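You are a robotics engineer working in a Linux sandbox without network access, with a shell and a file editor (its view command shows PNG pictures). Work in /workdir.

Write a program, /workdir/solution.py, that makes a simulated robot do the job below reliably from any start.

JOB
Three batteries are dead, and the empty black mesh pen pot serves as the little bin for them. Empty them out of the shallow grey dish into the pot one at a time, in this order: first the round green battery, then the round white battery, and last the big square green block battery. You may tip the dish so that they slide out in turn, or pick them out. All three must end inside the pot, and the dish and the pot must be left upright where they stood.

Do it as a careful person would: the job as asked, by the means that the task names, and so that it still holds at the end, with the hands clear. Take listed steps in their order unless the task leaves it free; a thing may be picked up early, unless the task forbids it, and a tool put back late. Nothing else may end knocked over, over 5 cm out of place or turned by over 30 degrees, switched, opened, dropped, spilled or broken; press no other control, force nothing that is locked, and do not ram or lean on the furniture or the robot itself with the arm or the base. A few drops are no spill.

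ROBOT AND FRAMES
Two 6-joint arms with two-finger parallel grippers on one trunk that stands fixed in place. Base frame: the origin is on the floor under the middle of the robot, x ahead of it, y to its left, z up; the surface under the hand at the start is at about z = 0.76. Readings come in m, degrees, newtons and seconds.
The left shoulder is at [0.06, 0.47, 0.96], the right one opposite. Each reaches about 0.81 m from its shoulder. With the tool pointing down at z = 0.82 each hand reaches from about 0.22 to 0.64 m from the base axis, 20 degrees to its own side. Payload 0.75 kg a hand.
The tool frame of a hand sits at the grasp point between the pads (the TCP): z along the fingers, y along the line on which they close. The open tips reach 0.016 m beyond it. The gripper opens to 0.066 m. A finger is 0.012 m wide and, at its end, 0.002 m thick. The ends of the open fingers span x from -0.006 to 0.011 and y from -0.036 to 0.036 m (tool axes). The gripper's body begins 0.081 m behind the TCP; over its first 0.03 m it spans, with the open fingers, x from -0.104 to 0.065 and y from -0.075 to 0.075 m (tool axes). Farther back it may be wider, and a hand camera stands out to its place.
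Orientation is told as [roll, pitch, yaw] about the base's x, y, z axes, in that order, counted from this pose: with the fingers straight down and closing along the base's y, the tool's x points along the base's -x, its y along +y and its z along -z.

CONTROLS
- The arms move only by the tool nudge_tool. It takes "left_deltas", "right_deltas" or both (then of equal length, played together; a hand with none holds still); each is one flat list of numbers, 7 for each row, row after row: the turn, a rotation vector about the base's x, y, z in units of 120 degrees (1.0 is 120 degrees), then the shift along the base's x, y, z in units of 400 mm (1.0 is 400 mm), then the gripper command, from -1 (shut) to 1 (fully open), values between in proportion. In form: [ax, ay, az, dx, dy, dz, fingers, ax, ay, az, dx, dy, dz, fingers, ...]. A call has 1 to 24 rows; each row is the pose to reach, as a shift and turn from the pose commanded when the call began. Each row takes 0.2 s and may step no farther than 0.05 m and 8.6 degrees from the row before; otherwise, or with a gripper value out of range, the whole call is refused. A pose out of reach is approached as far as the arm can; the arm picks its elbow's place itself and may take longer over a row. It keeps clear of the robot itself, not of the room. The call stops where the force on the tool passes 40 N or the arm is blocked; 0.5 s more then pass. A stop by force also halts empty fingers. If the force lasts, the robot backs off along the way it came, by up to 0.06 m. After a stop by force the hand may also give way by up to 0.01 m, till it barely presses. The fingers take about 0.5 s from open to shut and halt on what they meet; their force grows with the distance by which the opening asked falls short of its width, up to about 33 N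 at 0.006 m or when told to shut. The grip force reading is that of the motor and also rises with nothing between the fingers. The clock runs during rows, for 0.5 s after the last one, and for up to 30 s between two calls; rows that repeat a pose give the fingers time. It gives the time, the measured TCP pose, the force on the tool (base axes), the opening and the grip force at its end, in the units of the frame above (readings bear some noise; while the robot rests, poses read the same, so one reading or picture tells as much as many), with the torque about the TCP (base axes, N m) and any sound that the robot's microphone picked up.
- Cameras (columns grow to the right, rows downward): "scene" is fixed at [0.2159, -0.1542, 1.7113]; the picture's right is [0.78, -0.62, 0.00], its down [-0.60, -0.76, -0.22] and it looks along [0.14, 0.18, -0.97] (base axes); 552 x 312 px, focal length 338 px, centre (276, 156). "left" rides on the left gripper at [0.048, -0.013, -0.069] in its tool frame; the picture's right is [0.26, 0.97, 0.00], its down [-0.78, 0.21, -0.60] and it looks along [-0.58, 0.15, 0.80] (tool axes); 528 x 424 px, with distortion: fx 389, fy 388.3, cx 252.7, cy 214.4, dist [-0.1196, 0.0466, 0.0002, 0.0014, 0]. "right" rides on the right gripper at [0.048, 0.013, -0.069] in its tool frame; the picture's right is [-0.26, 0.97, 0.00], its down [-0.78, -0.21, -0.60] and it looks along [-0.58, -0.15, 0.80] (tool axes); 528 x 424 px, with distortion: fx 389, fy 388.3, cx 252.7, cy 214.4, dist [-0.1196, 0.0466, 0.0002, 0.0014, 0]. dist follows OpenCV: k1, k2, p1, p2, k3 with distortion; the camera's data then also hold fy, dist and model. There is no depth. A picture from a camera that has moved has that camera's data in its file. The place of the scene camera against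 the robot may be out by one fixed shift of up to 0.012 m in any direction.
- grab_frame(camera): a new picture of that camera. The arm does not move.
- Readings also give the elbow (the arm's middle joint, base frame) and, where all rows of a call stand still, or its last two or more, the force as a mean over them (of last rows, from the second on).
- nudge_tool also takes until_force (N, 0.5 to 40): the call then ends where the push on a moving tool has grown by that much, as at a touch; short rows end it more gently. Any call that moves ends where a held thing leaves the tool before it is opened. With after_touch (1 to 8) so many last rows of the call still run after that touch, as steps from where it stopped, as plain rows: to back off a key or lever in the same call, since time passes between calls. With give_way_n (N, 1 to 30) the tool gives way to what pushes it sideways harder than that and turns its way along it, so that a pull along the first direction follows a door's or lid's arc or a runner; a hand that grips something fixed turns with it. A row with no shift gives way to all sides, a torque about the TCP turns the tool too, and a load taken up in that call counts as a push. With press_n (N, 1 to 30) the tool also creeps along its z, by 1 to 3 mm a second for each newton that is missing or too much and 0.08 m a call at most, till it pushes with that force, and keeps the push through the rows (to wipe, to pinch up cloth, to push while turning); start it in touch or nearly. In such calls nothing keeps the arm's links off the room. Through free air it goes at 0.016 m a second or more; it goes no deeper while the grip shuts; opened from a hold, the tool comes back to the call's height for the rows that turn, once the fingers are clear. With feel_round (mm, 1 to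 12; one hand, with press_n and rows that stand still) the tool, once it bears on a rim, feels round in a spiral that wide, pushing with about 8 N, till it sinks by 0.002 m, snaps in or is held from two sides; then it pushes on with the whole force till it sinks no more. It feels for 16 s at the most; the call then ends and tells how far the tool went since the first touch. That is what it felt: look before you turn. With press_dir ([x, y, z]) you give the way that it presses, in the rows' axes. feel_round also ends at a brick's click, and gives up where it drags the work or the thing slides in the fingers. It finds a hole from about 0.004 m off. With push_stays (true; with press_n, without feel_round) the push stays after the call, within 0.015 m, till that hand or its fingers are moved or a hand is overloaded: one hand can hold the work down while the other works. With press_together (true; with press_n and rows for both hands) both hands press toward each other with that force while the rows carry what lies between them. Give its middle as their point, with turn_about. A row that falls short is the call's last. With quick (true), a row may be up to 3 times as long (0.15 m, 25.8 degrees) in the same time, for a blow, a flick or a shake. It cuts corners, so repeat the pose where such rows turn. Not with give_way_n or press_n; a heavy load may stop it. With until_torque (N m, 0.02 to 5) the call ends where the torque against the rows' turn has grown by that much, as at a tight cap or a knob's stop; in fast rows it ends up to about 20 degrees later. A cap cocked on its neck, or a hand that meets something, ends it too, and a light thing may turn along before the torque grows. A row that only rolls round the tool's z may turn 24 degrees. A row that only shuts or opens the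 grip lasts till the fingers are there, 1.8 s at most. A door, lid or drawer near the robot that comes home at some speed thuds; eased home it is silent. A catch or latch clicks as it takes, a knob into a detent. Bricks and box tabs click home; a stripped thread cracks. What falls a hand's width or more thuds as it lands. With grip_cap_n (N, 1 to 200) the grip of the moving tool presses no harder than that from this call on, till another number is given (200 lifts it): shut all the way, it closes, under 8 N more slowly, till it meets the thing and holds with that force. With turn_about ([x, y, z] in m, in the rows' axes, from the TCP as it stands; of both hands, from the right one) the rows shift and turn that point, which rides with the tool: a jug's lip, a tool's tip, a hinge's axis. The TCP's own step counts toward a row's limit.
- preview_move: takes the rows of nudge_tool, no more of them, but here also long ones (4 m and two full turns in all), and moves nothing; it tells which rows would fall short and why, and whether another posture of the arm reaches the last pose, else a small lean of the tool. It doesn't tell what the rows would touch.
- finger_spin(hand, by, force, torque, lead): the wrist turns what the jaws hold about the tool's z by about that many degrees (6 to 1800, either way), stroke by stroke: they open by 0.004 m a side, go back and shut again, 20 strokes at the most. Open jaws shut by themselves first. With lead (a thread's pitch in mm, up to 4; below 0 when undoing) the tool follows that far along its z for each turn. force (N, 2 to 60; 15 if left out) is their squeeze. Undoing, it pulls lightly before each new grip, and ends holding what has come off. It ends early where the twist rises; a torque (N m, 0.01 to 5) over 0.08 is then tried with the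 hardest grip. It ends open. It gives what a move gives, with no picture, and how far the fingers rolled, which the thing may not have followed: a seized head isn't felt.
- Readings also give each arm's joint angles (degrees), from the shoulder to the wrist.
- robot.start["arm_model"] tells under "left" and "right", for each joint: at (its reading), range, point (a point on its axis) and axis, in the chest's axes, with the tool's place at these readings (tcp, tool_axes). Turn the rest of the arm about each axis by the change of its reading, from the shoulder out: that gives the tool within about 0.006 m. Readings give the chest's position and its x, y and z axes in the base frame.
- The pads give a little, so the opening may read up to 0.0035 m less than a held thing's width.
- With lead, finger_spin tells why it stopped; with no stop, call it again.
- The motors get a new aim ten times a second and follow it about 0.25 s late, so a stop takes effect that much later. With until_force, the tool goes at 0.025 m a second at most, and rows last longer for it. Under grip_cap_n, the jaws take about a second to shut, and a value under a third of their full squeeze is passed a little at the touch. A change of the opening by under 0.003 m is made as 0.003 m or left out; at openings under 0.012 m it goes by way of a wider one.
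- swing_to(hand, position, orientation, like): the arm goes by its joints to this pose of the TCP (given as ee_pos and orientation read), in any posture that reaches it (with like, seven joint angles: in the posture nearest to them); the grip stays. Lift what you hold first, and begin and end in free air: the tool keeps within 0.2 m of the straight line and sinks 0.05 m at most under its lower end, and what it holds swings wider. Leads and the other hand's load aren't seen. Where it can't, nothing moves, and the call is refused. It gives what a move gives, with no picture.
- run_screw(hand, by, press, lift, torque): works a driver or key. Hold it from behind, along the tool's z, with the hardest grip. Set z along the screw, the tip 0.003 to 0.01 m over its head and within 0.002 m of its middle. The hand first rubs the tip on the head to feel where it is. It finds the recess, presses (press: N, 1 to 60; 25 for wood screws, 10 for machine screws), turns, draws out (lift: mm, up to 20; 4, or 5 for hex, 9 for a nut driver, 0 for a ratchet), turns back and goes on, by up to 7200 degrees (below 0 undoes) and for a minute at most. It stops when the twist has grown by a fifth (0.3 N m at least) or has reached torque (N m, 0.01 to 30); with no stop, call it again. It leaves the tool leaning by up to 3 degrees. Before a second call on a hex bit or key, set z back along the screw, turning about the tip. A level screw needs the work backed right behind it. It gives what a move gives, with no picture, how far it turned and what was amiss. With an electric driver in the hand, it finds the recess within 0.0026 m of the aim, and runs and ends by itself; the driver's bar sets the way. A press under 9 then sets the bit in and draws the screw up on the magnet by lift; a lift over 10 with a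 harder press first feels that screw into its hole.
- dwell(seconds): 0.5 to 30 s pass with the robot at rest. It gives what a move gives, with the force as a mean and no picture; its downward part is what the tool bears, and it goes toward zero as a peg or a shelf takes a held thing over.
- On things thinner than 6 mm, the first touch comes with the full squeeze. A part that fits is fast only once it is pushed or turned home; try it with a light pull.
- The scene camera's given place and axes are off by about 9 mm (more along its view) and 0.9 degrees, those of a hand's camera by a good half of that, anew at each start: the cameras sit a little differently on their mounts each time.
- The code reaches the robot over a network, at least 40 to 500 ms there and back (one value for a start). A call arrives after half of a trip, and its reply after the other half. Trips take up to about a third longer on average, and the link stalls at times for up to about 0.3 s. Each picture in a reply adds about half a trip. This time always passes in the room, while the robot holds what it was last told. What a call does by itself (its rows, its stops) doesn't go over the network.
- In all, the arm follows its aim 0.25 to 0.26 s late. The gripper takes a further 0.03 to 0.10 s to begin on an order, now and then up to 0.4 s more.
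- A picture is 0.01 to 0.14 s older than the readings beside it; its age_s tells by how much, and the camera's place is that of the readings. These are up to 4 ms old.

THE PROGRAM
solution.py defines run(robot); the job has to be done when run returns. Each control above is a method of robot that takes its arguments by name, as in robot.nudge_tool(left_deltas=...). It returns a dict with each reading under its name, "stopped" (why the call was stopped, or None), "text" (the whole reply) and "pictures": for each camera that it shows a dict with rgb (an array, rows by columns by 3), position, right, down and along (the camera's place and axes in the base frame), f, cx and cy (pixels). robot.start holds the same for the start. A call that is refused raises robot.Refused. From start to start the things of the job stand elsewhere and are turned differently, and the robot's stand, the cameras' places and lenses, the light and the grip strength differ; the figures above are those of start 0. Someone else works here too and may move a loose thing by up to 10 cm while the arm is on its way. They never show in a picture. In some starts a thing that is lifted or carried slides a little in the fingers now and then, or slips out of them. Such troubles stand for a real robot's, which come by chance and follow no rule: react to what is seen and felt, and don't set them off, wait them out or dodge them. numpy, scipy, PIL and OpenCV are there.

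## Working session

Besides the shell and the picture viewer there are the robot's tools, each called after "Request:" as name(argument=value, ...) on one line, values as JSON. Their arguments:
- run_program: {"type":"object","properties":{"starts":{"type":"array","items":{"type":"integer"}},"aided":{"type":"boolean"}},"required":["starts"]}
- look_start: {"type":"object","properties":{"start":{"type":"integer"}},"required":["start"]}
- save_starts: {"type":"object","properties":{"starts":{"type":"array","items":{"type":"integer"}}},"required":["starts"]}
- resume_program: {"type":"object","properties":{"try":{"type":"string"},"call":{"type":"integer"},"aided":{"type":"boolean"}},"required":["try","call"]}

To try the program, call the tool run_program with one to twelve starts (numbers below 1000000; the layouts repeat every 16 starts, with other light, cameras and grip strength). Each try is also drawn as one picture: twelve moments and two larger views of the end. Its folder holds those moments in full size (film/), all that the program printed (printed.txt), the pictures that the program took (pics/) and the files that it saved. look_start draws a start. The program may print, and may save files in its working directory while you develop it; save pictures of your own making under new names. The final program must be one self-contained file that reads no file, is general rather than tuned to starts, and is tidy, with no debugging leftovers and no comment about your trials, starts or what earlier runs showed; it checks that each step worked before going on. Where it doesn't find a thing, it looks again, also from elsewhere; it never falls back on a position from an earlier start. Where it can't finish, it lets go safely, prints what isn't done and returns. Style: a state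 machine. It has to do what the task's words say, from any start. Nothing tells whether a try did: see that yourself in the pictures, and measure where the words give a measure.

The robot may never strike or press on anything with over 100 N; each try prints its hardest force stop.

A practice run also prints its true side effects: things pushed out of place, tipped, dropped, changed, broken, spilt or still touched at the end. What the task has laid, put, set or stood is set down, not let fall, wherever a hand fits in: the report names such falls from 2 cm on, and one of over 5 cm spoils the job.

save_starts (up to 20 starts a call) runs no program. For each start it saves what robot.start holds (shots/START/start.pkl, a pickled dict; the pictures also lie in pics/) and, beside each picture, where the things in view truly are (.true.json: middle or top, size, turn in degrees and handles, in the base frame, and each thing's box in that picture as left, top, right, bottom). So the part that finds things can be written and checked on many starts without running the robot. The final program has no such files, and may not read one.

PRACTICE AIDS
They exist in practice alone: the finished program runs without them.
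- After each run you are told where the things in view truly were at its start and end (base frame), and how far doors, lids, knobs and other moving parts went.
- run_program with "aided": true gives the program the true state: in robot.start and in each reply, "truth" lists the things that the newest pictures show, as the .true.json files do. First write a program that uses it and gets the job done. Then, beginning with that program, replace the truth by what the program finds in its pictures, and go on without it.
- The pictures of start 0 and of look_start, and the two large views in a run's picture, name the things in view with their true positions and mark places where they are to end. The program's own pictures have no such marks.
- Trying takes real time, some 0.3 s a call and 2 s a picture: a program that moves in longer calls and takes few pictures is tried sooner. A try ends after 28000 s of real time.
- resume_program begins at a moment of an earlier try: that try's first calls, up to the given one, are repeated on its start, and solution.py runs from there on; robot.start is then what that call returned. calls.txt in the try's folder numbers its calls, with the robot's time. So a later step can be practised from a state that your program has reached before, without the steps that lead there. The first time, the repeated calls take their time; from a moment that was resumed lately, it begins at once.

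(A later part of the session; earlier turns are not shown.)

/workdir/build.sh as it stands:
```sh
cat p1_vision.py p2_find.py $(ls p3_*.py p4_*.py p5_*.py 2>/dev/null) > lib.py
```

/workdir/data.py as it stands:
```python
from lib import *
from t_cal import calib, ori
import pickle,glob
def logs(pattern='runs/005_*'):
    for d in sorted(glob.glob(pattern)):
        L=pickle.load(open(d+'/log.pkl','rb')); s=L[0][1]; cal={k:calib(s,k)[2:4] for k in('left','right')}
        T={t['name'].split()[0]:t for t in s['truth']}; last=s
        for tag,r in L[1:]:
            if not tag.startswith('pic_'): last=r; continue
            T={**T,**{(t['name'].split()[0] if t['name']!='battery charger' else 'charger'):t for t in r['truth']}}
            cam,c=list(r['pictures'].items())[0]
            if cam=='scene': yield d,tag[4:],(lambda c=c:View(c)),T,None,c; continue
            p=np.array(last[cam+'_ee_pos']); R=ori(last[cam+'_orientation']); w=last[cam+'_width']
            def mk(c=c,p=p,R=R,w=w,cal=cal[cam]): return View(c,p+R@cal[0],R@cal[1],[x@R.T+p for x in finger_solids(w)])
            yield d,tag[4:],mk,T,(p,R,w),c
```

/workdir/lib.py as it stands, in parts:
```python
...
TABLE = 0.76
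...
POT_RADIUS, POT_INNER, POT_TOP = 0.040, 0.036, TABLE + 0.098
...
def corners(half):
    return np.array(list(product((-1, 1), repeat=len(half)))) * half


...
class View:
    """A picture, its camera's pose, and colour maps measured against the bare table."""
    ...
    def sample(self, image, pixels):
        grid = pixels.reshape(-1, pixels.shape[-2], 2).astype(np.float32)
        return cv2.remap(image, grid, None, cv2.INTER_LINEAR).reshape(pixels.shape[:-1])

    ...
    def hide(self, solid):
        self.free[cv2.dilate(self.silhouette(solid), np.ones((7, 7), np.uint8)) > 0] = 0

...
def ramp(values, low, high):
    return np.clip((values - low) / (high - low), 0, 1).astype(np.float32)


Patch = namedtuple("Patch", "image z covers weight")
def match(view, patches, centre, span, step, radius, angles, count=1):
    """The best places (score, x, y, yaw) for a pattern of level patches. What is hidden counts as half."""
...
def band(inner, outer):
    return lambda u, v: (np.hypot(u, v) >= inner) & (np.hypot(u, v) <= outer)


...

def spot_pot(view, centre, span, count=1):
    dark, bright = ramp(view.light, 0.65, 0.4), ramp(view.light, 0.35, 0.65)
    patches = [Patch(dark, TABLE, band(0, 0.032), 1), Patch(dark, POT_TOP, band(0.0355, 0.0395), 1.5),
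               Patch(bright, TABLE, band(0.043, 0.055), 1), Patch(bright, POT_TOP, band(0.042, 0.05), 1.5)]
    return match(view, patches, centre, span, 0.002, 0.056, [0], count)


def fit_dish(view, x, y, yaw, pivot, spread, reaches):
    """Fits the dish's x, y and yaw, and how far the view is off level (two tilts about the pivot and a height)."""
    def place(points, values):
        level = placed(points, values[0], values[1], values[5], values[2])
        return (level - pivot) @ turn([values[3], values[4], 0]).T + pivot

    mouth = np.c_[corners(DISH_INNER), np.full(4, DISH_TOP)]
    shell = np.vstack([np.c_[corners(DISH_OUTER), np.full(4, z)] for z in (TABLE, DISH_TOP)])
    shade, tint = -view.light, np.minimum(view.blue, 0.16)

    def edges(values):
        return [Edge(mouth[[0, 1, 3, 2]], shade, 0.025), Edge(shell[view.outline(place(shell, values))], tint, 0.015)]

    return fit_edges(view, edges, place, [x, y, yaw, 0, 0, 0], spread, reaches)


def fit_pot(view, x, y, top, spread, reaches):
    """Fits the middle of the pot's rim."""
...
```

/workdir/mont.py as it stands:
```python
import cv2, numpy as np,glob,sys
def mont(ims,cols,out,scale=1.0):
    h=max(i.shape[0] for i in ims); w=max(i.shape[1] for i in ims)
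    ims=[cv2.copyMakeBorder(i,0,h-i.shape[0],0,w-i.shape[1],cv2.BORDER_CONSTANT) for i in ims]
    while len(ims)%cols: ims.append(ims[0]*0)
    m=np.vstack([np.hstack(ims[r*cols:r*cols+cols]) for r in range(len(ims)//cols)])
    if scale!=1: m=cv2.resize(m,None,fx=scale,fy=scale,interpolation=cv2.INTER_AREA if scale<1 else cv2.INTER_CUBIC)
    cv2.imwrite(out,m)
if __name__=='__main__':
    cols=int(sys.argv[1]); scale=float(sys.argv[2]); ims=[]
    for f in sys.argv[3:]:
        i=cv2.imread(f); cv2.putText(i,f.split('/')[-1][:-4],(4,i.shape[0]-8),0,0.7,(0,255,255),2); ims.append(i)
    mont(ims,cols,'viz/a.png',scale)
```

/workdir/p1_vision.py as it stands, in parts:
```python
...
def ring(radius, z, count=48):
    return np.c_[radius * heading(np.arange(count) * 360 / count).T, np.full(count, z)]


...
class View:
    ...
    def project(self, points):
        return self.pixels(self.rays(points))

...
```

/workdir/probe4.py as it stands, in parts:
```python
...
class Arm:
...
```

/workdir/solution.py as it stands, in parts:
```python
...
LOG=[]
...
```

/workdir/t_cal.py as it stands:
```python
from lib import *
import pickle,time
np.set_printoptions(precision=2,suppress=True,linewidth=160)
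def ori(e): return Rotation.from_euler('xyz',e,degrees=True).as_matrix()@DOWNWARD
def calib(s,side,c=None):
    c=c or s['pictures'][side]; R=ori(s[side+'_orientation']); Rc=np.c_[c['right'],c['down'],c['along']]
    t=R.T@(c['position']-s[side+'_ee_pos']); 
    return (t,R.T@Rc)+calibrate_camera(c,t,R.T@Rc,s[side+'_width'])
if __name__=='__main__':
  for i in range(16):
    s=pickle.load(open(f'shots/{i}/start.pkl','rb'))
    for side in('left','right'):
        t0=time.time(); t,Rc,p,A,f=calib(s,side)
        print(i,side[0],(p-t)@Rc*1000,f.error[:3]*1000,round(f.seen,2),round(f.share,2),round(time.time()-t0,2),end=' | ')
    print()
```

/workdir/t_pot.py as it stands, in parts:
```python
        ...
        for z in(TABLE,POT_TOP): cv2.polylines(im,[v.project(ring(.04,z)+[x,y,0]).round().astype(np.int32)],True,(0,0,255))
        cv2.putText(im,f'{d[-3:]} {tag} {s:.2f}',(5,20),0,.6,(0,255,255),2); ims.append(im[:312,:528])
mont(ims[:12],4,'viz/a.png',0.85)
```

```bash
cd /workdir && cat runs/005_start104/printed.txt | cut -c1-260 | head -30; python3 - <<'E'
import pickle
L=pickle.load(open('/workdir/runs/005_start104/log.pkl','rb'))
for t,r in L:
    if r.get('stopped'): print(t,r['text'][:1500])
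E
```

```text
shut [0.42  0.139 0.773 0.    0.    0.   ] err [-0.3  0.6  5.9] [-0.8 -0.6 -0. ] F [9.7, -7.6, 10.9] w 0.0127 32.9 None 10.7 {}
  moved lift white recha [0.419, 0.105, 0.77] [0.418, 0.08, 0.77] 90.0 161
  moved down block batte [0.398, 0.055, 0.787] [0.391, 0.046, 0.788] -40.0 11
shut [0.419 0.079 0.774 0.    0.    0.   ] err [-0.7  1.8  5.8] [-0.7 -0.6  0.1] F [-3.7, 5.1, 6.4] w 0.0127 33.0 None 35.1 {}
lift [0.418 0.08  0.94  0.    0.    0.   ] err [ -3.    3.7 -34.5] [1.5 1.6 0.2] F [5.4, -6.9, 3.1] w 0.0 24.8 stopped in row 5 (left hand): the held thing left the tool; the commanded pose is now the measured one 37.2 {'stopped in row 5 (left hand)': 'the hel
shut [  0.394   0.042   0.83    0.     -0.    -34.   ] err [ -3.8   5.7 -30.2] [1.5 0.8 0.3] F [-10.9, 15.6, 2.2] w 0.0167 32.8 None 60.8 {}
  moved lift white recha [0.424, 0.063, 0.77] [0.418, 0.076, 0.77] 95.0 110
lift clock: 37.2
left_ee_pos: [0.415, 0.0837, 0.9055]
left_orientation: [1.5, 1.6, 0.2]
left_wrist_force: [5.4, -6.9, 3.1]
left_wrist_torque: [0.27, 0.1, 0.04]
left_width: 0.0
left_gripper_force: 24.8
left_joint angles: [47.3, 39.4, 0.0, 60.0, 0.2, 82.8, 47.4]
left_elbow: [0.22, 0.2959, 1.154]
right_ee_pos: [0.2491, -0.3797, 1.0841]
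right_orientation: [0.5, 0.2, 0.0]
right_wrist_force: [-2.6, -1.2, -3.6]
right_wrist_torque: [0.14, -0.14, 0.03]
right_width: 0.066
right_gripper_force: 0.0
right_joint angles: [25.0, -28.1, 0.0, 112.1, 0.5, 96.0, 25.0]
right_elbow: [-0.0198, -0.5079, 1.253]
left joints allow a turn about the tool's z of: [220.0, -120.0]
chest position: [0.0001, 0.0, 0.9601]
chest axes: [[1.0, 0.0, 0.0], [0.0, 1.0, 0.0], [0.0, 0.0, 1.0]]
stopped in row 5 (left hand): the held thing left the tool; the commanded pose is now the measured one
```

```bash
cd /workdir
python3 - <<'E'
from data import *
from mont import mont
ims=[]
for d,tag,mk,T,pose,c in logs():
    if tag=='scene':
        im=c['rgb'][...,::-1].copy(); v=mk()
        for z in(TABLE,POT_TOP): cv2.polylines(im,[v.project(ring(.055,z)+[*T['pen']['centre'][:2],0]).round().astype(np.int32)],True,(0,0,255))
        cv2.putText(im,f'{d[-3:]} {tag}',(5,20),0,.6,(0,255,255),2); ims.append(im)
mont(ims,3,'viz/a.png',1)
E
```

```text
(no output)
```

View /workdir/viz/a.png

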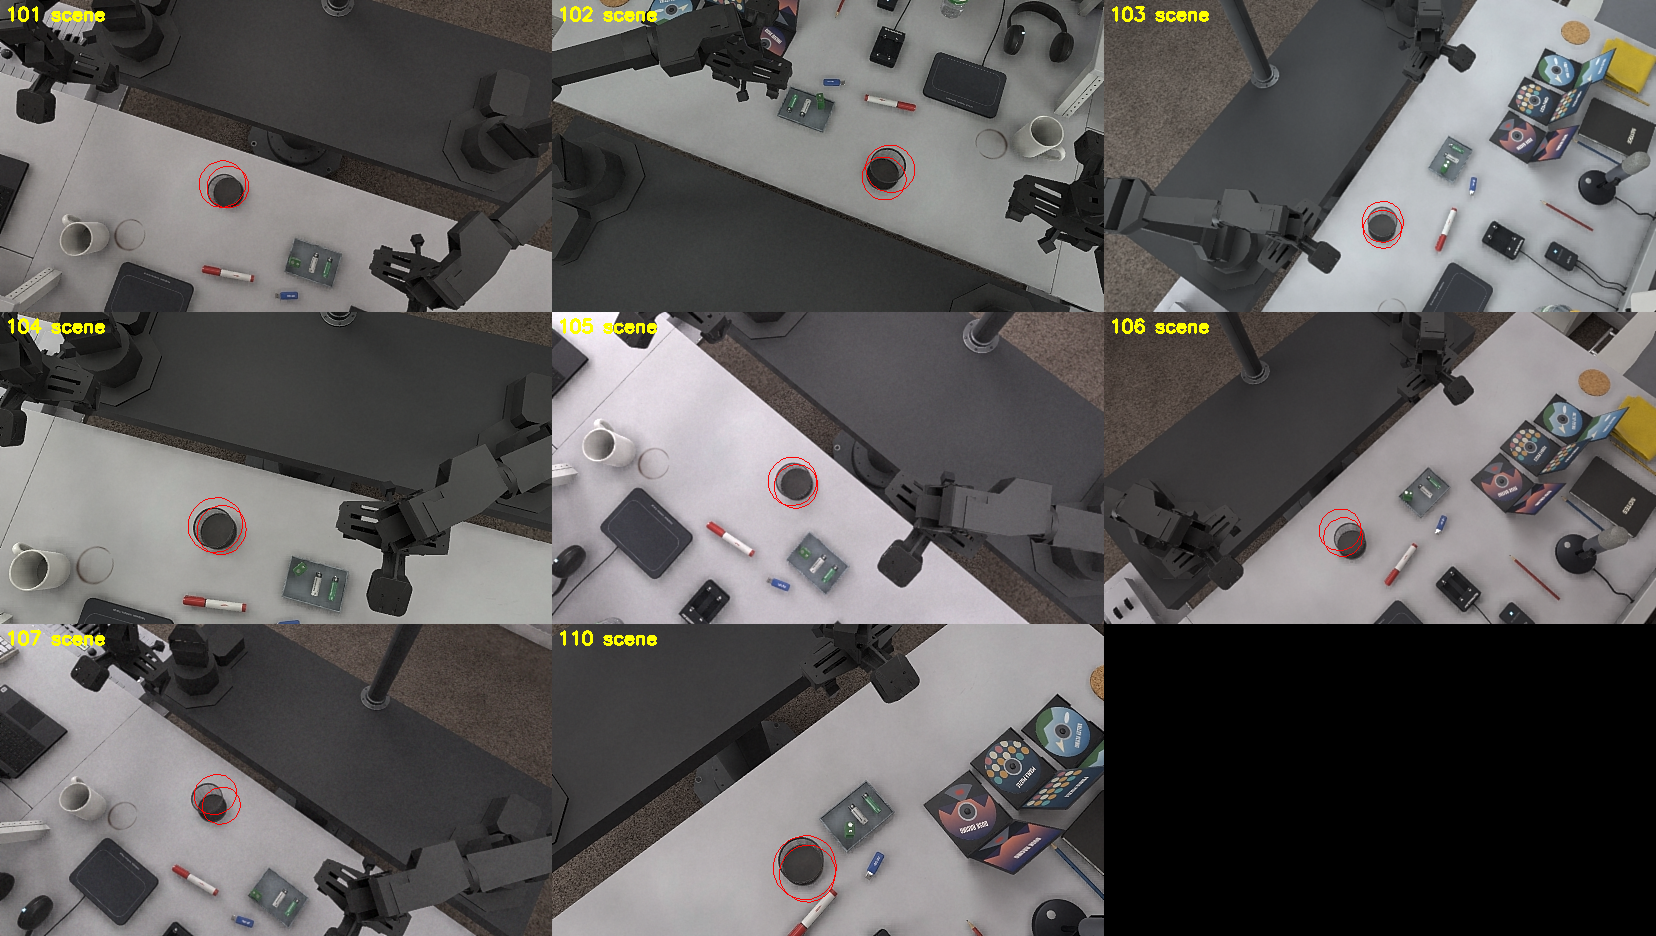

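```bash
cd /workdir && python3 - <<'E'
s=open('p2_find.py').read()
a=s.index('def spot_pot'); b=s.index('def fit_dish')
s=s[:a]+'''def spot_pot(view, centre, span, count):
    """Dark round shapes of the pot's size, for a camera too far away to make out its rim."""
    dark, middle = ramp(view.light, 0.8, 0.6) * ramp(abs(view.blue), 0.5, 0.3), (TABLE + POT_TOP) / 2
    patches = [Patch(dark, TABLE, band(0.02, 0.035), 1), Patch(dark, POT_TOP, band(0.025, 0.039), 1),
               Patch(1 - dark, middle, band(0.047, 0.062), 2)]
    return match(view, patches, centre, span, 0.003, 0.063, [0], count)


def spot_rim(view, centre, span, top, count):
    """Thin dark rings of the size of the pot's rim."""
    dark = ramp(view.light, 0.55, 0.3)
    patches = [Patch(dark, top, band(POT_INNER, POT_RADIUS), 2), Patch(1 - dark, top, band(0.042, 0.047), 1.5),
               Patch(1 - dark, top, band(0.029, 0.034), 0.5)]
    return match(view, patches, centre, span, 0.002, 0.048, [0], count)


'''+s[b:]
s+='''

def find_pot(view, centre, span, top=POT_TOP):
    """The middle of the pot's rim, or None. It must be a sharp dark ring with see-through mesh inside."""
    spots = [(*spot, top + rise) for rise in (-0.012, 0.0, 0.012) for spot in spot_rim(view, centre, span, top + rise, 2)]
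    for _, x, y, _, z in sorted(spots, reverse=True)[:4]:
        fit = fit_pot(view, x, y, z, [0.004, 0.004, 0.008], (12, 8, 4, 3, 2))
        rim, mesh = (view.project(ring(radius, 0.0, 120) + fit.values) for radius in (0.038, 0.032))
        free = (view.sample(view.free, rim) > 0.99) & (view.sample(view.free, mesh) > 0.99)
        rim, mesh = view.sample(view.light, rim)[free], view.sample(view.light, mesh)[free]
        if DEBUG is not None and free.any(): DEBUG.append((_, fit, np.median(rim), np.percentile(mesh, 70)))
        if fit.seen > 0.3 and fit.share > 0.65 and abs(fit.values[2] - top) < 0.035:
            if np.median(rim) < 0.5 and np.percentile(mesh, 70) > np.median(rim) + 0.12:
                return fit.values
    return None
DEBUG = None
'''
open('p2_find.py','w').write(s)
E
sh build.sh
cat > t_pot.py <<'E'
from data import *
import lib,json,time
np.set_printoptions(precision=1,suppress=True,linewidth=160)
R={}
def rank(v,P,tag):
    c=spot_pot(v,[0.5,0],0.3,5); dist=[np.hypot(x-P[0],y-P[1]) for s,x,y,_ in c]
    k=int(np.argmin(dist)); print(tag,k if dist[k]<0.05 else None,round(dist[k]*1000),[round(s[0],2) for s in c[:3]],end=' | ')
for i in range(16):
    s=pickle.load(open(f'shots/{i}/start.pkl','rb')); T={t['name']:t for t in json.load(open(f'shots/{i}/pics/000_scene.true.json'))['things']}
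    if 'pen pot' in T: rank(View(s['pictures']['scene']),T['pen pot']['centre'],i)
print()
for d,tag,mk,T,pose,c in logs():
    P=np.array(T['pen']['centre'])
    if tag in('scene','end'): rank(mk(),P,d[-3:]+tag)
    if tag not in('pot1','pot2','pot3','check'): continue
    v=mk()
    if tag!='check': v.hide((corners(np.array([0.034,0.015,0.03]))+[0,0,0.012] if pose[2]>0.015 else corners(np.array([0.034,0.009,0.011]))+[0,0,0.009])@pose[1].T+pose[0])
    lib.DEBUG=[]; t0=time.time()
    f=find_pot(v,P+[0.02,-0.02,0],0.13); dt=time.time()-t0
    if f is None: print('\nMISS',d,tag,[(round(a[1].seen,2),round(a[1].share,2),round(a[2],2),round(a[3],2)) for a in lib.DEBUG]); continue
    a=lib.DEBUG[-1]
    R.setdefault(tag,[]).append([*(f-[*P[:2],POT_TOP])*1000,a[1].seen*100,a[1].share*100,a[2]*100,a[3]*100,len(lib.DEBUG),dt*10,*a[1].error*1000])
print()
for n in sorted(R): a=np.array(R[n]); print(n.ljust(6),len(a),'mean',a.mean(0),'\n  min',a.min(0),'\n  max',a.max(0))
E
python3 t_pot.py
```

```text
0 0 19 [0.86, 0.51, 0.46] | 1 0 10 [0.8, 0.65, 0.62] | 2 0 4 [0.8, 0.53, 0.35] | 3 0 14 [0.83, 0.65, 0.57] | 4 0 32 [0.7, 0.62, 0.45] | 5 0 5 [0.67, 0.48, 0.45] | 6 0 6 [0.75, 0.39, 0.36] | 7 0 10 [0.67, 0.67, 0.51] | 8 0 18 [0.72, 0.71, 0.5] | 9 0 5 [0.81, 0.64, 0.52] | 10 None 81 [0.73, 0.69, 0.66] | 11 0 10 [0.7, 0.32, 0.29] | 12 0 4 [0.89, 0.63, 0.57] | 13 0 9 [0.7, 0.68, 0.56] | 14 0 6 [0.98, 0.79, 0.55] | 15 0 9 [0.74, 0.64, 0.58] | 
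101scene 0 16 [0.91, 0.56, 0.46] | 
MISS runs/005_start101 pot1 [(np.float64(0.27), np.float64(1.0), np.float32(0.34), np.float32(0.75)), (np.float64(0.27), np.float64(1.0), np.float32(0.34), np.float32(0.75)), (np.float64(0.28), np.float64(0.9), np.float32(0.33), np.float32(0.75)), (np.float64(0.47), 0.0, np.float32(0.99), np.float32(0.99))]

MISS runs/005_start101 pot2 [(np.float64(0.28), np.float64(1.0), np.float32(0.34), np.float32(0.76)), (np.float64(0.27), np.float64(1.0), np.float32(0.34), np.float32(0.76)), (np.float64(0.27), np.float64(0.75), np.float32(0.33), np.float32(0.76)), (np.float64(0.25), np.float64(0.33), np.float32(0.38), np.float32(0.45))]

MISS runs/005_start101 pot3 [(np.float64(0.24), np.float64(1.0), np.float32(0.3), np.float32(0.79)), (np.float64(0.24), np.float64(1.0), np.float32(0.3), np.float32(0.79)), (np.float64(0.23), np.float64(0.96), np.float32(0.3), np.float32(0.72)), (np.float64(0.15), np.float64(0.28), np.float32(0.23), np.float32(0.99))]
101end 0 17 [0.85, 0.47, 0.42] | 102scene 0 10 [0.72, 0.5, 0.41] | 
MISS runs/005_start102 pot2 [(np.float64(0.28), np.float64(1.0), np.float32(0.35), np.float32(0.81)), (np.float64(0.28), np.float64(1.0), np.float32(0.35), np.float32(0.81)), (np.float64(0.28), np.float64(1.0), np.float32(0.35), np.float32(0.8)), (np.float64(0.27), np.float64(0.26), np.float32(0.38), np.float32(0.42))]

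MISS runs/005_start102 pot3 [(np.float64(0.23), np.float64(1.0), np.float32(0.31), np.float32(0.8)), (np.float64(0.23), np.float64(1.0), np.float32(0.31), np.float32(0.8)), (np.float64(0.23), np.float64(1.0), np.float32(0.31), np.float32(0.8)), (np.float64(0.2), np.float64(0.14), np.float32(0.76), np.float32(1.04))]
102end 0 7 [0.69, 0.5, 0.39] | 103scene 0 4 [0.83, 0.56, 0.48] | 
MISS runs/005_start103 pot1 [(np.float64(0.37), 0.0, np.float32(0.44), np.float32(0.97))]

MISS runs/005_start103 pot2 [(np.float64(0.26), np.float64(1.0), np.float32(0.38), np.float32(0.89)), (np.float64(0.21), np.float64(1.0), np.float32(0.38), np.float32(0.87)), (np.float64(0.23), np.float64(0.67), np.float32(0.36), np.float32(0.87)), (np.float64(0.24), np.float64(0.13), np.float32(1.04), np.float32(1.07))]

MISS runs/005_start103 pot3 [(np.float64(0.24), np.float64(1.0), np.float32(0.38), np.float32(0.75)), (np.float64(0.24), np.float64(1.0), np.float32(0.37), np.float32(0.75)), (np.float64(0.18), np.float64(0.9), np.float32(0.35), np.float32(0.81)), (np.float64(0.22), np.float64(0.16), np.float32(0.4), np.float32(1.02))]
103end 0 6 [0.72, 0.56, 0.45] | 104scene 0 8 [0.83, 0.71, 0.57] | 
MISS runs/005_start104 pot1 [(np.float64(0.2), np.float64(0.45), np.float32(0.23), np.float32(0.29)), (np.float64(0.22), np.float64(0.41), np.float32(0.22), np.float32(0.29)), (np.float64(0.26), np.float64(0.37), np.float32(0.2), np.float32(0.3)), (np.float64(0.4), np.float64(0.15), np.float32(1.01), np.float32(1.04))]

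MISS runs/005_start104 pot2 [(np.float64(0.29), np.float64(1.0), np.float32(0.35), np.float32(0.81)), (np.float64(0.29), np.float64(1.0), np.float32(0.35), np.float32(0.81)), (np.float64(0.29), np.float64(1.0), np.float32(0.35), np.float32(0.82)), (np.float64(0.14), np.float64(0.32), np.float32(0.62), np.float32(1.03))]

MISS runs/005_start104 pot3 [(np.float64(0.3), np.float64(1.0), np.float32(0.3), np.float32(0.82)), (np.float64(0.29), np.float64(1.0), np.float32(0.3), np.float32(0.82)), (np.float64(0.29), np.float64(1.0), np.float32(0.3), np.float32(0.82)), (np.float64(0.14), np.float64(0.21), np.float32(0.45), np.float32(1.01))]

MISS runs/005_start104 pot1 [(np.float64(0.28), np.float64(0.43), np.float32(0.21), np.float32(0.31)), (np.float64(0.29), np.float64(0.34), np.float32(0.21), np.float32(0.31)), (np.float64(0.38), np.float64(0.44), np.float32(0.34), np.float32(0.8))]

MISS runs/005_start104 pot2 [(np.float64(0.24), np.float64(1.0), np.float32(0.35), np.float32(0.82)), (np.float64(0.24), np.float64(1.0), np.float32(0.35), np.float32(0.8)), (np.float64(0.24), np.float64(1.0), np.float32(0.34), np.float32(0.8)), (np.float64(0.16), np.float64(0.38), np.float32(0.18), np.float32(0.2))]

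MISS runs/005_start104 pot3 [(np.float64(0.22), np.float64(1.0), np.float32(0.35), np.float32(0.79)), (np.float64(0.22), np.float64(1.0), np.float32(0.35), np.float32(0.81)), (np.float64(0.22), np.float64(1.0), np.float32(0.35), np.float32(0.82)), (np.float64(0.13), np.float64(0.62), np.float32(0.15), np.float32(0.15))]

MISS runs/005_start104 pot1 [(np.float64(0.2), np.float64(0.48), np.float32(0.2), np.float32(0.34)), (np.float64(0.17), np.float64(0.48), np.float32(0.17), np.float32(0.37)), (np.float64(0.19), np.float64(0.5), np.float32(0.15), np.float32(0.41))]

MISS runs/005_start104 pot2 [(np.float64(0.19), np.float64(1.0), np.float32(0.35), np.float32(0.8)), (np.float64(0.19), np.float64(1.0), np.float32(0.35), np.float32(0.81)), (np.float64(0.17), np.float64(1.0), np.float32(0.34), np.float32(0.81)), (np.float64(0.14), 0.0, np.float32(0.35), np.float32(1.03))]

MISS runs/005_start104 pot3 [(np.float64(0.13), np.float64(1.0), np.float32(0.35), np.float32(0.81)), (np.float64(0.23), np.float64(0.43), np.float32(0.32), np.float32(0.82)), (np.float64(0.13), np.float64(1.0), np.float32(0.35), np.float32(0.81)), (np.float64(0.17), np.float64(0.19), np.float32(0.81), np.float32(1.02))]
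104end 0 8 [0.83, 0.52, 0.29] | 105scene 0 2 [0.9, 0.7, 0.64] | 105end 0 7 [0.8, 0.63, 0.4] | 106scene 0 42 [0.8, 0.68, 0.52] | 
MISS runs/005_start106 pot1 [(np.float64(0.04), 0.0, np.float32(0.34), np.float32(0.79))]

MISS runs/005_start106 pot2 [(np.float64(0.21), np.float64(1.0), np.float32(0.3), np.float32(0.81)), (np.float64(0.21), np.float64(1.0), np.float32(0.31), np.float32(0.81)), (np.float64(0.21), np.float64(1.0), np.float32(0.31), np.float32(0.8))]

MISS runs/005_start106 pot3 [(np.float64(0.28), np.float64(0.98), np.float32(0.25), np.float32(0.72)), (np.float64(0.28), np.float64(0.98), np.float32(0.25), np.float32(0.72)), (np.float64(0.28), np.float64(0.98), np.float32(0.25), np.float32(0.72)), (np.float64(0.1), np.float64(0.44), np.float32(0.22), np.float32(0.89))]

MISS runs/005_start106 pot1 [(np.float64(0.04), 0.0, np.float32(0.33), np.float32(0.82))]

MISS runs/005_start106 pot2 [(np.float64(0.19), np.float64(1.0), np.float32(0.29), np.float32(0.78)), (np.float64(0.19), np.float64(1.0), np.float32(0.29), np.float32(0.8)), (np.float64(0.19), np.float64(1.0), np.float32(0.3), np.float32(0.77))]

MISS runs/005_start106 pot3 [(np.float64(0.27), np.float64(1.0), np.float32(0.25), np.float32(0.75)), (np.float64(0.27), np.float64(1.0), np.float32(0.25), np.float32(0.75)), (np.float64(0.27), np.float64(1.0), np.float32(0.25), np.float32(0.75)), (np.float64(0.1), np.float64(0.39), np.float32(0.22), np.float32(0.88))]

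MISS runs/005_start106 pot1 [(np.float64(0.18), np.float64(1.0), np.float32(0.33), np.float32(0.8)), (np.float64(0.17), np.float64(1.0), np.float32(0.35), np.float32(0.78)), (np.float64(0.16), np.float64(0.95), np.float32(0.38), np.float32(0.83))]

MISS runs/005_start106 pot2 [(np.float64(0.16), np.float64(1.0), np.float32(0.34), np.float32(0.79)), (np.float64(0.14), np.float64(1.0), np.float32(0.36), np.float32(0.81)), (np.float64(0.15), np.float64(1.0), np.float32(0.36), np.float32(0.8))]

MISS runs/005_start106 pot3 [(np.float64(0.13), np.float64(1.0), np.float32(0.35), np.float32(0.8)), (np.float64(0.13), np.float64(1.0), np.float32(0.35), np.float32(0.79)), (np.float64(0.05), 0.0, np.float32(0.97), np.float32(0.97)), (np.float64(0.09), np.float64(0.27), np.float32(0.21), np.float32(0.97))]
106end 0 44 [0.77, 0.68, 0.52] | 107scene 0 26 [0.68, 0.59, 0.48] | 
MISS runs/005_start107 pot2 [(np.float64(0.18), np.float64(1.0), np.float32(0.36), np.float32(0.79)), (np.float64(0.18), np.float64(1.0), np.float32(0.36), np.float32(0.82)), (np.float64(0.16), np.float64(0.78), np.float32(0.35), np.float32(0.78)), (np.float64(0.47), 0.0, np.float32(1.0), np.float32(1.01))]

MISS runs/005_start107 pot3 [(np.float64(0.25), np.float64(1.0), np.float32(0.35), np.float32(0.9)), (np.float64(0.25), np.float64(1.0), np.float32(0.35), np.float32(0.9)), (np.float64(0.35), np.float64(0.19), np.float32(0.99), np.float32(1.0)), (np.float64(0.24), 0.0, np.float32(0.94), np.float32(0.99))]
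107end 0 26 [0.62, 0.4, 0.32] | 110scene 0 17 [0.93, 0.55, 0.39] | 
MISS runs/005_start110 pot2 [(np.float64(0.29), np.float64(1.0), np.float32(0.34), np.float32(0.74)), (np.float64(0.29), np.float64(0.98), np.float32(0.34), np.float32(0.75)), (np.float64(0.29), np.float64(0.98), np.float32(0.34), np.float32(0.75)), (np.float64(0.48), np.float64(0.08), np.float32(0.61), np.float32(1.05))]

MISS runs/005_start110 pot3 [(np.float64(0.25), np.float64(1.0), np.float32(0.33), np.float32(0.73)), (np.float64(0.25), np.float64(1.0), np.float32(0.32), np.float32(0.73)), (np.float64(0.25), np.float64(1.0), np.float32(0.32), np.float32(0.74)), (np.float64(0.41), np.float64(0.14), np.float32(0.94), np.float32(0.99))]
110end 0 16 [0.89, 0.37, 0.3] | 
check  24 mean [  0.    1.1   3.7  99.5 100.   31.7  68.3   1.    0.4   0.1   0.1   0.3] 
  min [ -5.5  -7.8  -7.5  93.  100.   29.7  61.5   1.    0.3   0.1   0.1   0.2] 
  max [  5.4  10.2  11.7 100.  100.   33.3  75.1   1.    0.4   0.1   0.1   0.4]
pot1   16 mean [ 0.   1.9  2.  42.7 94.3 34.5 74.9  1.1  0.4  0.2  0.2  0.5] 
  min [ -3.5  -5.3 -15.5  31.4  78.8  30.7  63.8   1.    0.3   0.1   0.1   0.4] 
  max [  3.4   7.   12.2  58.2 100.   40.6  86.4   3.    0.4   0.5   0.6   0.9]
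pot2   13 mean [-0.2  1.   3.8 50.5 99.3 34.2 77.3  1.   0.4  0.1  0.2  0.2] 
  min [-2.1 -5.1 -8.  38.1 95.8 31.4 69.2  1.   0.4  0.1  0.1  0.1] 
  max [  1.8   7.9  11.1  62.4 100.   37.1  85.6   1.    0.4   0.1   0.3   0.4]
pot3   13 mean [ 0.4  0.7  2.8 47.  98.1 30.3 76.9  1.2  0.4  0.   0.1  0.1] 
  min [-2.1 -4.6 -8.5 38.  93.3 27.6 70.   1.   0.4  0.   0.   0.1] 
  max [  2.8   5.1   9.8  60.  100.   33.2  82.9   2.    0.4   0.1   0.1   0.1]
```

```bash
cd /workdir && cat > probe5.py <<'E'
import numpy as np, pickle
from scipy.spatial.transform import Rotation as Rot
R0=np.diag([-1.,1,-1]); LOG=[]
def rot(v): return Rot.from_rotvec(v,degrees=True).as_matrix()
def frame(q): return rot([q[4],-q[3],0])@rot([0,0,q[5]])@R0
class Arm:
    def __init__(s,robot,side):
        s.r=robot; s.side=side; e=robot.start[side+'_orientation']
        s.q=np.r_[robot.start[side+'_ee_pos'],-e[1],e[0],e[2]]
    def go(s,q,n=1,tag='',hold=1):
        q=np.array(q,float); d=q-s.q; n=int(max(n,np.ceil(np.linalg.norm(d[:3])/0.035),np.ceil(np.linalg.norm(d[3:])/8)))
        path=[s.q+d*k/n for k in range(1,n+1)]+[q]*hold
        while path:
            part,path=path[:24],path[24:]
            rows=[float(v) for p in part for v in (*Rot.from_matrix(frame(p)@frame(s.q).T).as_rotvec(degrees=True)/120,*(p[:3]-s.q[:3])/0.4,-0.3)]
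            r=s.r.nudge_tool(**{s.side+'_deltas':rows}); s.q=part[-1]
        LOG.append((tag,q,{k:v for k,v in r.items() if k!='pictures'}))
def run(robot):
    L=Arm(robot,'left'); Rr=Arm(robot,'right'); LOG.append(('start',L.q,robot.start))
    Rr.go([0.24,-0.42,1.1,0,0,0])
    az=np.degrees(np.arctan2(-0.6,0.32)); u=np.array([np.cos(np.radians(az)),np.sin(np.radians(az))])
    for name,q in (('pick',[0.42,0.12,0.85,0,0,0]),('pick2',[0.47,0.05,0.85,10,0,0]),('drop',[0.38,-0.13,0.93,*(35*u),az+165])):
        q=np.array(q,float); up=np.array([0,0,1,0,0,0.])
        L.go(q+0.12*up); L.go(q+0.04*up,n=3,tag=name); L.go(q,n=3,tag=name)
        for k in range(1,9): L.go(q+0.008*k*up,tag=name)
        for k in range(7,-1,-1): L.go(q+0.008*k*up,tag=name)
        for ax in (0,1):
            for k in (1,2,3,2,1,0,-1,-2,-3,0): L.go(q+0.002*k*np.eye(6)[ax],tag=name+'xy')
        L.go(q+0.12*up)
    pickle.dump(LOG,open('log.pkl','wb'))
E
cp probe5.py solution.py
```

```text
(no output)
```

Request:
run_program(starts=[101,102], aided=true)

```text
start 101: the program ran to its end; ended at 168 s after 121 calls; force stops 0; side effects: none; picture: runs/006_start101/film.png
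truly, at the start (base frame, m): green rechargeable battery middle [0.469, 0.188, 0.77], turned -90.0 degrees; pen pot middle [0.369, -0.118, 0.809], turned 152.0 degrees; white rechargeable battery middle [0.469, 0.151, 0.77], turned -90.0 degrees; block battery middle [0.482, 0.102, 0.787], turned -90.0 degrees; battery dish middle [0.47, 0.149, 0.766], turned -90.0 degrees; racing game disc middle [0.61, 0.335, 0.764], turned -113.0 degrees; racing game case middle [0.614, 0.335, 0.764], turned -93.0 degrees; usb stick middle [0.57, 0.11, 0.764], turned -70.0 degrees; racing game case lid middle [0.709, 0.33, 0.83], turned to 115.0 degrees (shut 0.0, open 115.0); marker pen middle [0.565, -0.05, 0.769], turned -82.0 degrees; puzzle game disc middle [0.602, 0.482, 0.764], turned -84.0 degrees; puzzle game case middle [0.606, 0.482, 0.764], turned -89.0 degrees; puzzle game case lid middle [0.693, 0.483, 0.833], turned to 108.0 degrees (shut 0.0, open 115.0)
truly, at the end (base frame, m): green rechargeable battery middle [0.469, 0.188, 0.77], turned -90.0 degrees; pen pot middle [0.369, -0.118, 0.809], turned 152.0 degrees; white rechargeable battery middle [0.469, 0.151, 0.77], turned -90.0 degrees; block battery middle [0.482, 0.102, 0.787], turned -90.0 degrees; marker pen middle [0.565, -0.05, 0.769], turned -82.0 degrees; battery dish middle [0.47, 0.149, 0.766], turned -90.0 degrees; usb stick middle [0.57, 0.11, 0.764], turned -70.0 degrees; gamepad charging plate middle [0.69, -0.22, 0.766], turned -90.0 degrees
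truly, parts that move: racing game case lid turns from 0 (shut) to 115 (open) degrees: 115 at the start, 115 to 115 on the way, 115 at the end; puzzle game case lid turns from 0 (shut) to 115 (open) degrees: 108 at the start, 108 to 108 on the way, 108 at the end

start 102: the program ran to its end; ended at 126 s after 121 calls; force stops 0; side effects: none; picture: runs/006_start102/film.png
truly, at the start (base frame, m): green rechargeable battery middle [0.419, 0.14, 0.77], turned -90.0 degrees; pen pot middle [0.326, -0.145, 0.809], turned -171.0 degrees; white rechargeable battery middle [0.419, 0.103, 0.77], turned -90.0 degrees; block battery middle [0.446, 0.07, 0.787], turned -149.0 degrees; battery dish middle [0.42, 0.1, 0.766], turned -90.0 degrees; marker pen middle [0.515, -0.1, 0.769], turned -82.0 degrees; usb stick middle [0.52, 0.06, 0.764], turned -70.0 degrees; racing game disc middle [0.56, 0.285, 0.764], turned -113.0 degrees; racing game case middle [0.564, 0.285, 0.764], turned -93.0 degrees; racing game case lid middle [0.659, 0.28, 0.83], turned to 115.0 degrees (shut 0.0, open 115.0); gamepad charging plate middle [0.64, -0.27, 0.766], turned -90.0 degrees; battery charger middle [0.67, -0.04, 0.773], turned -90.0 degrees
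truly, at the end (base frame, m): green rechargeable battery middle [0.419, 0.14, 0.77], turned -90.0 degrees; pen pot middle [0.326, -0.145, 0.809], turned -171.0 degrees; white rechargeable battery middle [0.419, 0.103, 0.77], turned -90.0 degrees; block battery middle [0.446, 0.07, 0.787], turned -149.0 degrees; marker pen middle [0.515, -0.1, 0.769], turned -82.0 degrees; usb stick middle [0.52, 0.06, 0.764], turned -70.0 degrees; battery dish middle [0.42, 0.1, 0.766], turned -90.0 degrees; battery charger middle [0.67, -0.04, 0.773], turned -90.0 degrees; gamepad charging plate middle [0.64, -0.27, 0.766], turned -90.0 degrees; racing game disc middle [0.56, 0.285, 0.764], turned -113.0 degrees; mug middle [0.53, -0.48, 0.807], turned -120.0 degrees; racing game case middle [0.564, 0.285, 0.764], turned -93.0 degrees; racing game case lid middle [0.659, 0.28, 0.83], turned to 115.0 degrees (shut 0.0, open 115.0)
truly, parts that move: racing game case lid turns from 0 (shut) to 115 (open) degrees: 115 at the start, 115 to 115 on the way, 115 at the end; puzzle game case lid turns from 0 (shut) to 115 (open) degrees: 108 at the start, 108 to 108 on the way, 108 at the end
```

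```bash
cd /workdir && python3 - <<'E'
import pickle,numpy as np
np.set_printoptions(precision=1,suppress=True,linewidth=200)
for d,tags in (('101',('pick','drop')),('102',('pick',))):
    L=pickle.load(open(f'runs/006_start{d}/log.pkl','rb'))
    for name in tags:
        rows=[(q,r) for t,q,r in L if t==name]; q0,r0=rows[1]
        print(d,name,'lag',(np.array(r0['left_ee_pos'])-q0[:3])*1000, r0['left_joint angles'])
        for q,r in rows[2:]:
            j=np.array(r['left_joint angles'])-r0['left_joint angles']
            print('  ',round((q[2]-q0[2])*1000),(np.array(r['left_ee_pos'])-r0['left_ee_pos'])*1000,j[[1,3,5]])
    rows=[(q,r) for t,q,r in L if t=='pickxy']; q0,r0=[(q,r) for t,q,r in L if t=='pick'][-1]
    print([ (tuple(np.round((q-q0)[:2]*1000).astype(int).tolist()),tuple(np.round((np.array(r['left_ee_pos'])-r0['left_ee_pos'])*1000,1).tolist())) for q,r in rows])
E
```

```text
101 pick lag [-0.5  1.3  5.7] [44.2, 35.3, 0.0, 77.3, -0.1, 66.9, 44.0]
   8 [-1.9  1.7 -0.4] [0.  0.  0.7]
   16 [-3.9  3.8  0.6] [ 0.  -0.2  1.8]
   24 [-4.2  4.1  3.7] [ 0.  -0.7  2.8]
   32 [-4.8  4.5  7.3] [-0.1 -1.4  4.1]
   40 [-5.   4.8 14. ] [-0.5 -2.   5.2]
   48 [-4.4  4.1 22.2] [-0.9 -2.9  6.5]
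   56 [-4.6  4.2 29.9] [-1.4 -3.6  7.8]
   64 [-4.   3.7 37.5] [-1.8 -4.5  9. ]
   56 [-2.1  1.6 38.3] [-1.8 -4.5  8.3]
   48 [-1.1  0.8 36.2] [-1.9 -4.1  7.3]
   40 [-0.6  0.1 32.8] [-1.9 -3.4  6.1]
   32 [-0.7  0.1 27.5] [-1.8 -2.4  4.6]
   24 [-0.2 -0.6 24. ] [-1.7 -2.   3.7]
   16 [-0.4 -0.8 16.5] [-1.2 -1.2  2.4]
   8 [-0.3 -0.9  8.5] [-0.6 -0.7  1.3]
   0 [-0.9 -0.1  0.2] [-0.1  0.1  0. ]
101 drop lag [ 41.  95. -60.] [55.4, 48.4, 0.0, 52.1, -3.3, 61.4, 107.9]
   8 [-1.   1.3  1.2] [ 0.  -0.2  0.9]
   16 [-0.7  1.5  7.8] [-0.1 -1.4  2.4]
   24 [-0.2  1.  14.4] [-0.2 -2.6  3.8]
   32 [ 0.3  0.6 22.5] [-0.2 -4.   5.2]
   40 [ 0.4  0.6 29.7] [-0.3 -5.3  6.6]
   48 [ 1.3 -0.1 39.1] [-0.4 -6.9  8.1]
   56 [ 1.7 -0.4 48.9] [-0.5 -8.6  9.9]
   64 [ 2.7 -1.4 62.6] [ -0.6 -11.   11.8]
   56 [ 2.9 -2.1 58.1] [ -0.5 -10.1  10.7]
   48 [ 1.9 -1.5 46.5] [-0.5 -8.   8.9]
   40 [ 1.9 -1.4 40. ] [-0.5 -6.7  7.5]
   32 [ 1.  -0.3 29.6] [-0.5 -4.8  5.9]
   24 [ 1.5 -1.5 26.9] [-0.5 -4.2  4.8]
   16 [ 1.3 -1.2 21.1] [-0.5 -3.   3.5]
   8 [ 1.4 -1.8 16.3] [-0.5 -2.   2.2]
   0 [ 1.5 -2.  11.3] [-0.5 -1.   0.8]
[((2, 0), (-0.3, 0.7, -2.2)), ((4, 0), (1.1, 1.0, -3.8)), ((6, 0), (3.2, 1.0, -3.7)), ((4, 0), (3.4, 0.9, -3.7)), ((2, 0), (3.4, 0.9, -3.9)), ((0, 0), (1.0, 1.2, -5.6)), ((-2, 0), (-2.2, 1.9, -8.8)), ((-4, 0), (-4.4, 2.4, -11.6)), ((-6, 0), (-7.4, 3.1, -14.3)), ((0, 0), (-4.1, 1.4, -10.6)), ((0, 2), (-2.9, 2.4, -10.5)), ((0, 4), (-2.3, 3.7, -11.1)), ((0, 6), (-2.4, 6.1, -12.4)), ((0, 4), (-2.3, 6.2, -12.4)), ((0, 2), (-2.2, 6.0, -12.2)), ((0, 0), (-0.6, 3.3, -9.7)), ((0, -2), (-1.2, 0.6, -7.6)), ((0, -4), (-0.3, -0.9, -5.2)), ((0, -6), (-0.3, -3.3, -5.0)), ((0, 0), (-2.1, -1.1, -7.9))]
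102 pick lag [-0.5 -0.4  4.9] [44.2, 35.5, 0.0, 77.0, 0.1, 66.8, 43.9]
   8 [-1.7  1.7 -0.2] [0.  0.  0.7]
   16 [-4.3  4.4  0. ] [0.  0.  1.9]
   24 [-5.4  5.4  2.7] [ 0.  -0.5  3.1]
   32 [-5.4  5.6  8.6] [-0.3 -1.1  4.2]
   40 [-5.5  5.7 16.1] [-0.8 -1.7  5.4]
   48 [-4.1  4.7 23.1] [-1.  -2.9  6.7]
   56 [-4.2  4.9 31.4] [-1.6 -3.5  8. ]
   64 [-3.6  4.8 40.4] [-2.1 -4.4  9.3]
   56 [-2.1  2.8 40.9] [-2.1 -4.5  8.6]
   48 [-0.1  1.1 39.2] [-2.1 -4.1  7.5]
   40 [-0.8  1.4 33.9] [-2.1 -3.1  6.1]
   32 [ 0.4  0.3 31.4] [-2.1 -2.6  5. ]
   24 [-0.3  1.  24.1] [-1.9 -1.5  3.6]
   16 [-0.1  0.5 16. ] [-1.3 -0.9  2.3]
   8 [-1.2  1.2  7.8] [-0.9  0.1  0.9]
   0 [-0.7  1.   0.5] [-0.3  0.5 -0.1]
[((2, 0), (-0.4, 0.8, -4.1)), ((4, 0), (1.4, 2.4, -5.1)), ((6, 0), (3.5, 2.0, -5.2)), ((4, 0), (3.6, 1.9, -5.1)), ((2, 0), (3.1, 1.5, -5.1)), ((0, 0), (0.5, 2.0, -8.0)), ((-2, 0), (-1.4, 2.7, -10.2)), ((-4, 0), (-4.5, 2.6, -12.0)), ((-6, 0), (-7.3, 2.3, -13.7)), ((0, 0), (-3.7, 1.6, -11.2)), ((0, 2), (-3.1, 2.1, -10.7)), ((0, 4), (-2.1, 3.3, -10.8)), ((0, 6), (-3.1, 6.9, -13.8)), ((0, 4), (-2.7, 7.3, -13.7)), ((0, 2), (-2.7, 7.1, -13.4)), ((0, 0), (-3.7, 5.3, -13.0)), ((0, -2), (-3.1, 3.3, -10.9)), ((0, -4), (-2.5, 0.5, -8.1)), ((0, -6), (-1.1, -2.4, -4.9)), ((0, 0), (-1.9, 0.1, -7.4))]
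```

```bash
cd /workdir && python3 - <<'E'
import pickle,numpy as np
L=pickle.load(open(f'runs/006_start101/log.pkl','rb'))
base=set(L[2][2])
for i,(t,q,r) in enumerate(L):
    ex=set(r)-base
    if (ex or r['stopped']) and i: print(i,t,q,r['stopped'],{k:r[k] for k in ex}, '|||', r['text'].split('\n')[-2:])
E
sed -n 88,92p runs/006_start101/calls.txt | cut -c1-250
```

```text
1  [ 0.24 -0.42  1.1   0.    0.    0.  ] None {"right joints allow a turn about the tool's z of": [160.0, -190.0]} ||| ['chest position: [-0.0001, 0.0, 0.96]', 'chest axes: [[1.0, 0.0, 0.0], [0.0, 1.0, 0.0], [0.0, 0.0, 1.0]]']
82  [  0.38        -0.13         1.05        16.47058824 -30.88235294
 103.07248694] None {'left hand out of reach, approached as far as the arm can': 'row 8 (row 8: the arm is stretched; short by 0.017 m and 8.0 degrees)'} ||| ['chest position: [-0.0001, 0.0, 0.96]', 'chest axes: [[1.0, 0.0, 0.0], [0.0, 1.0, 0.0], [0.0, 0.0, 1.0]]']
88 124.2 s nudge_tool
89 125.6 s nudge_tool
90 126.8 s nudge_tool
91 128.2 s nudge_tool
92 129.5 s nudge_tool
```

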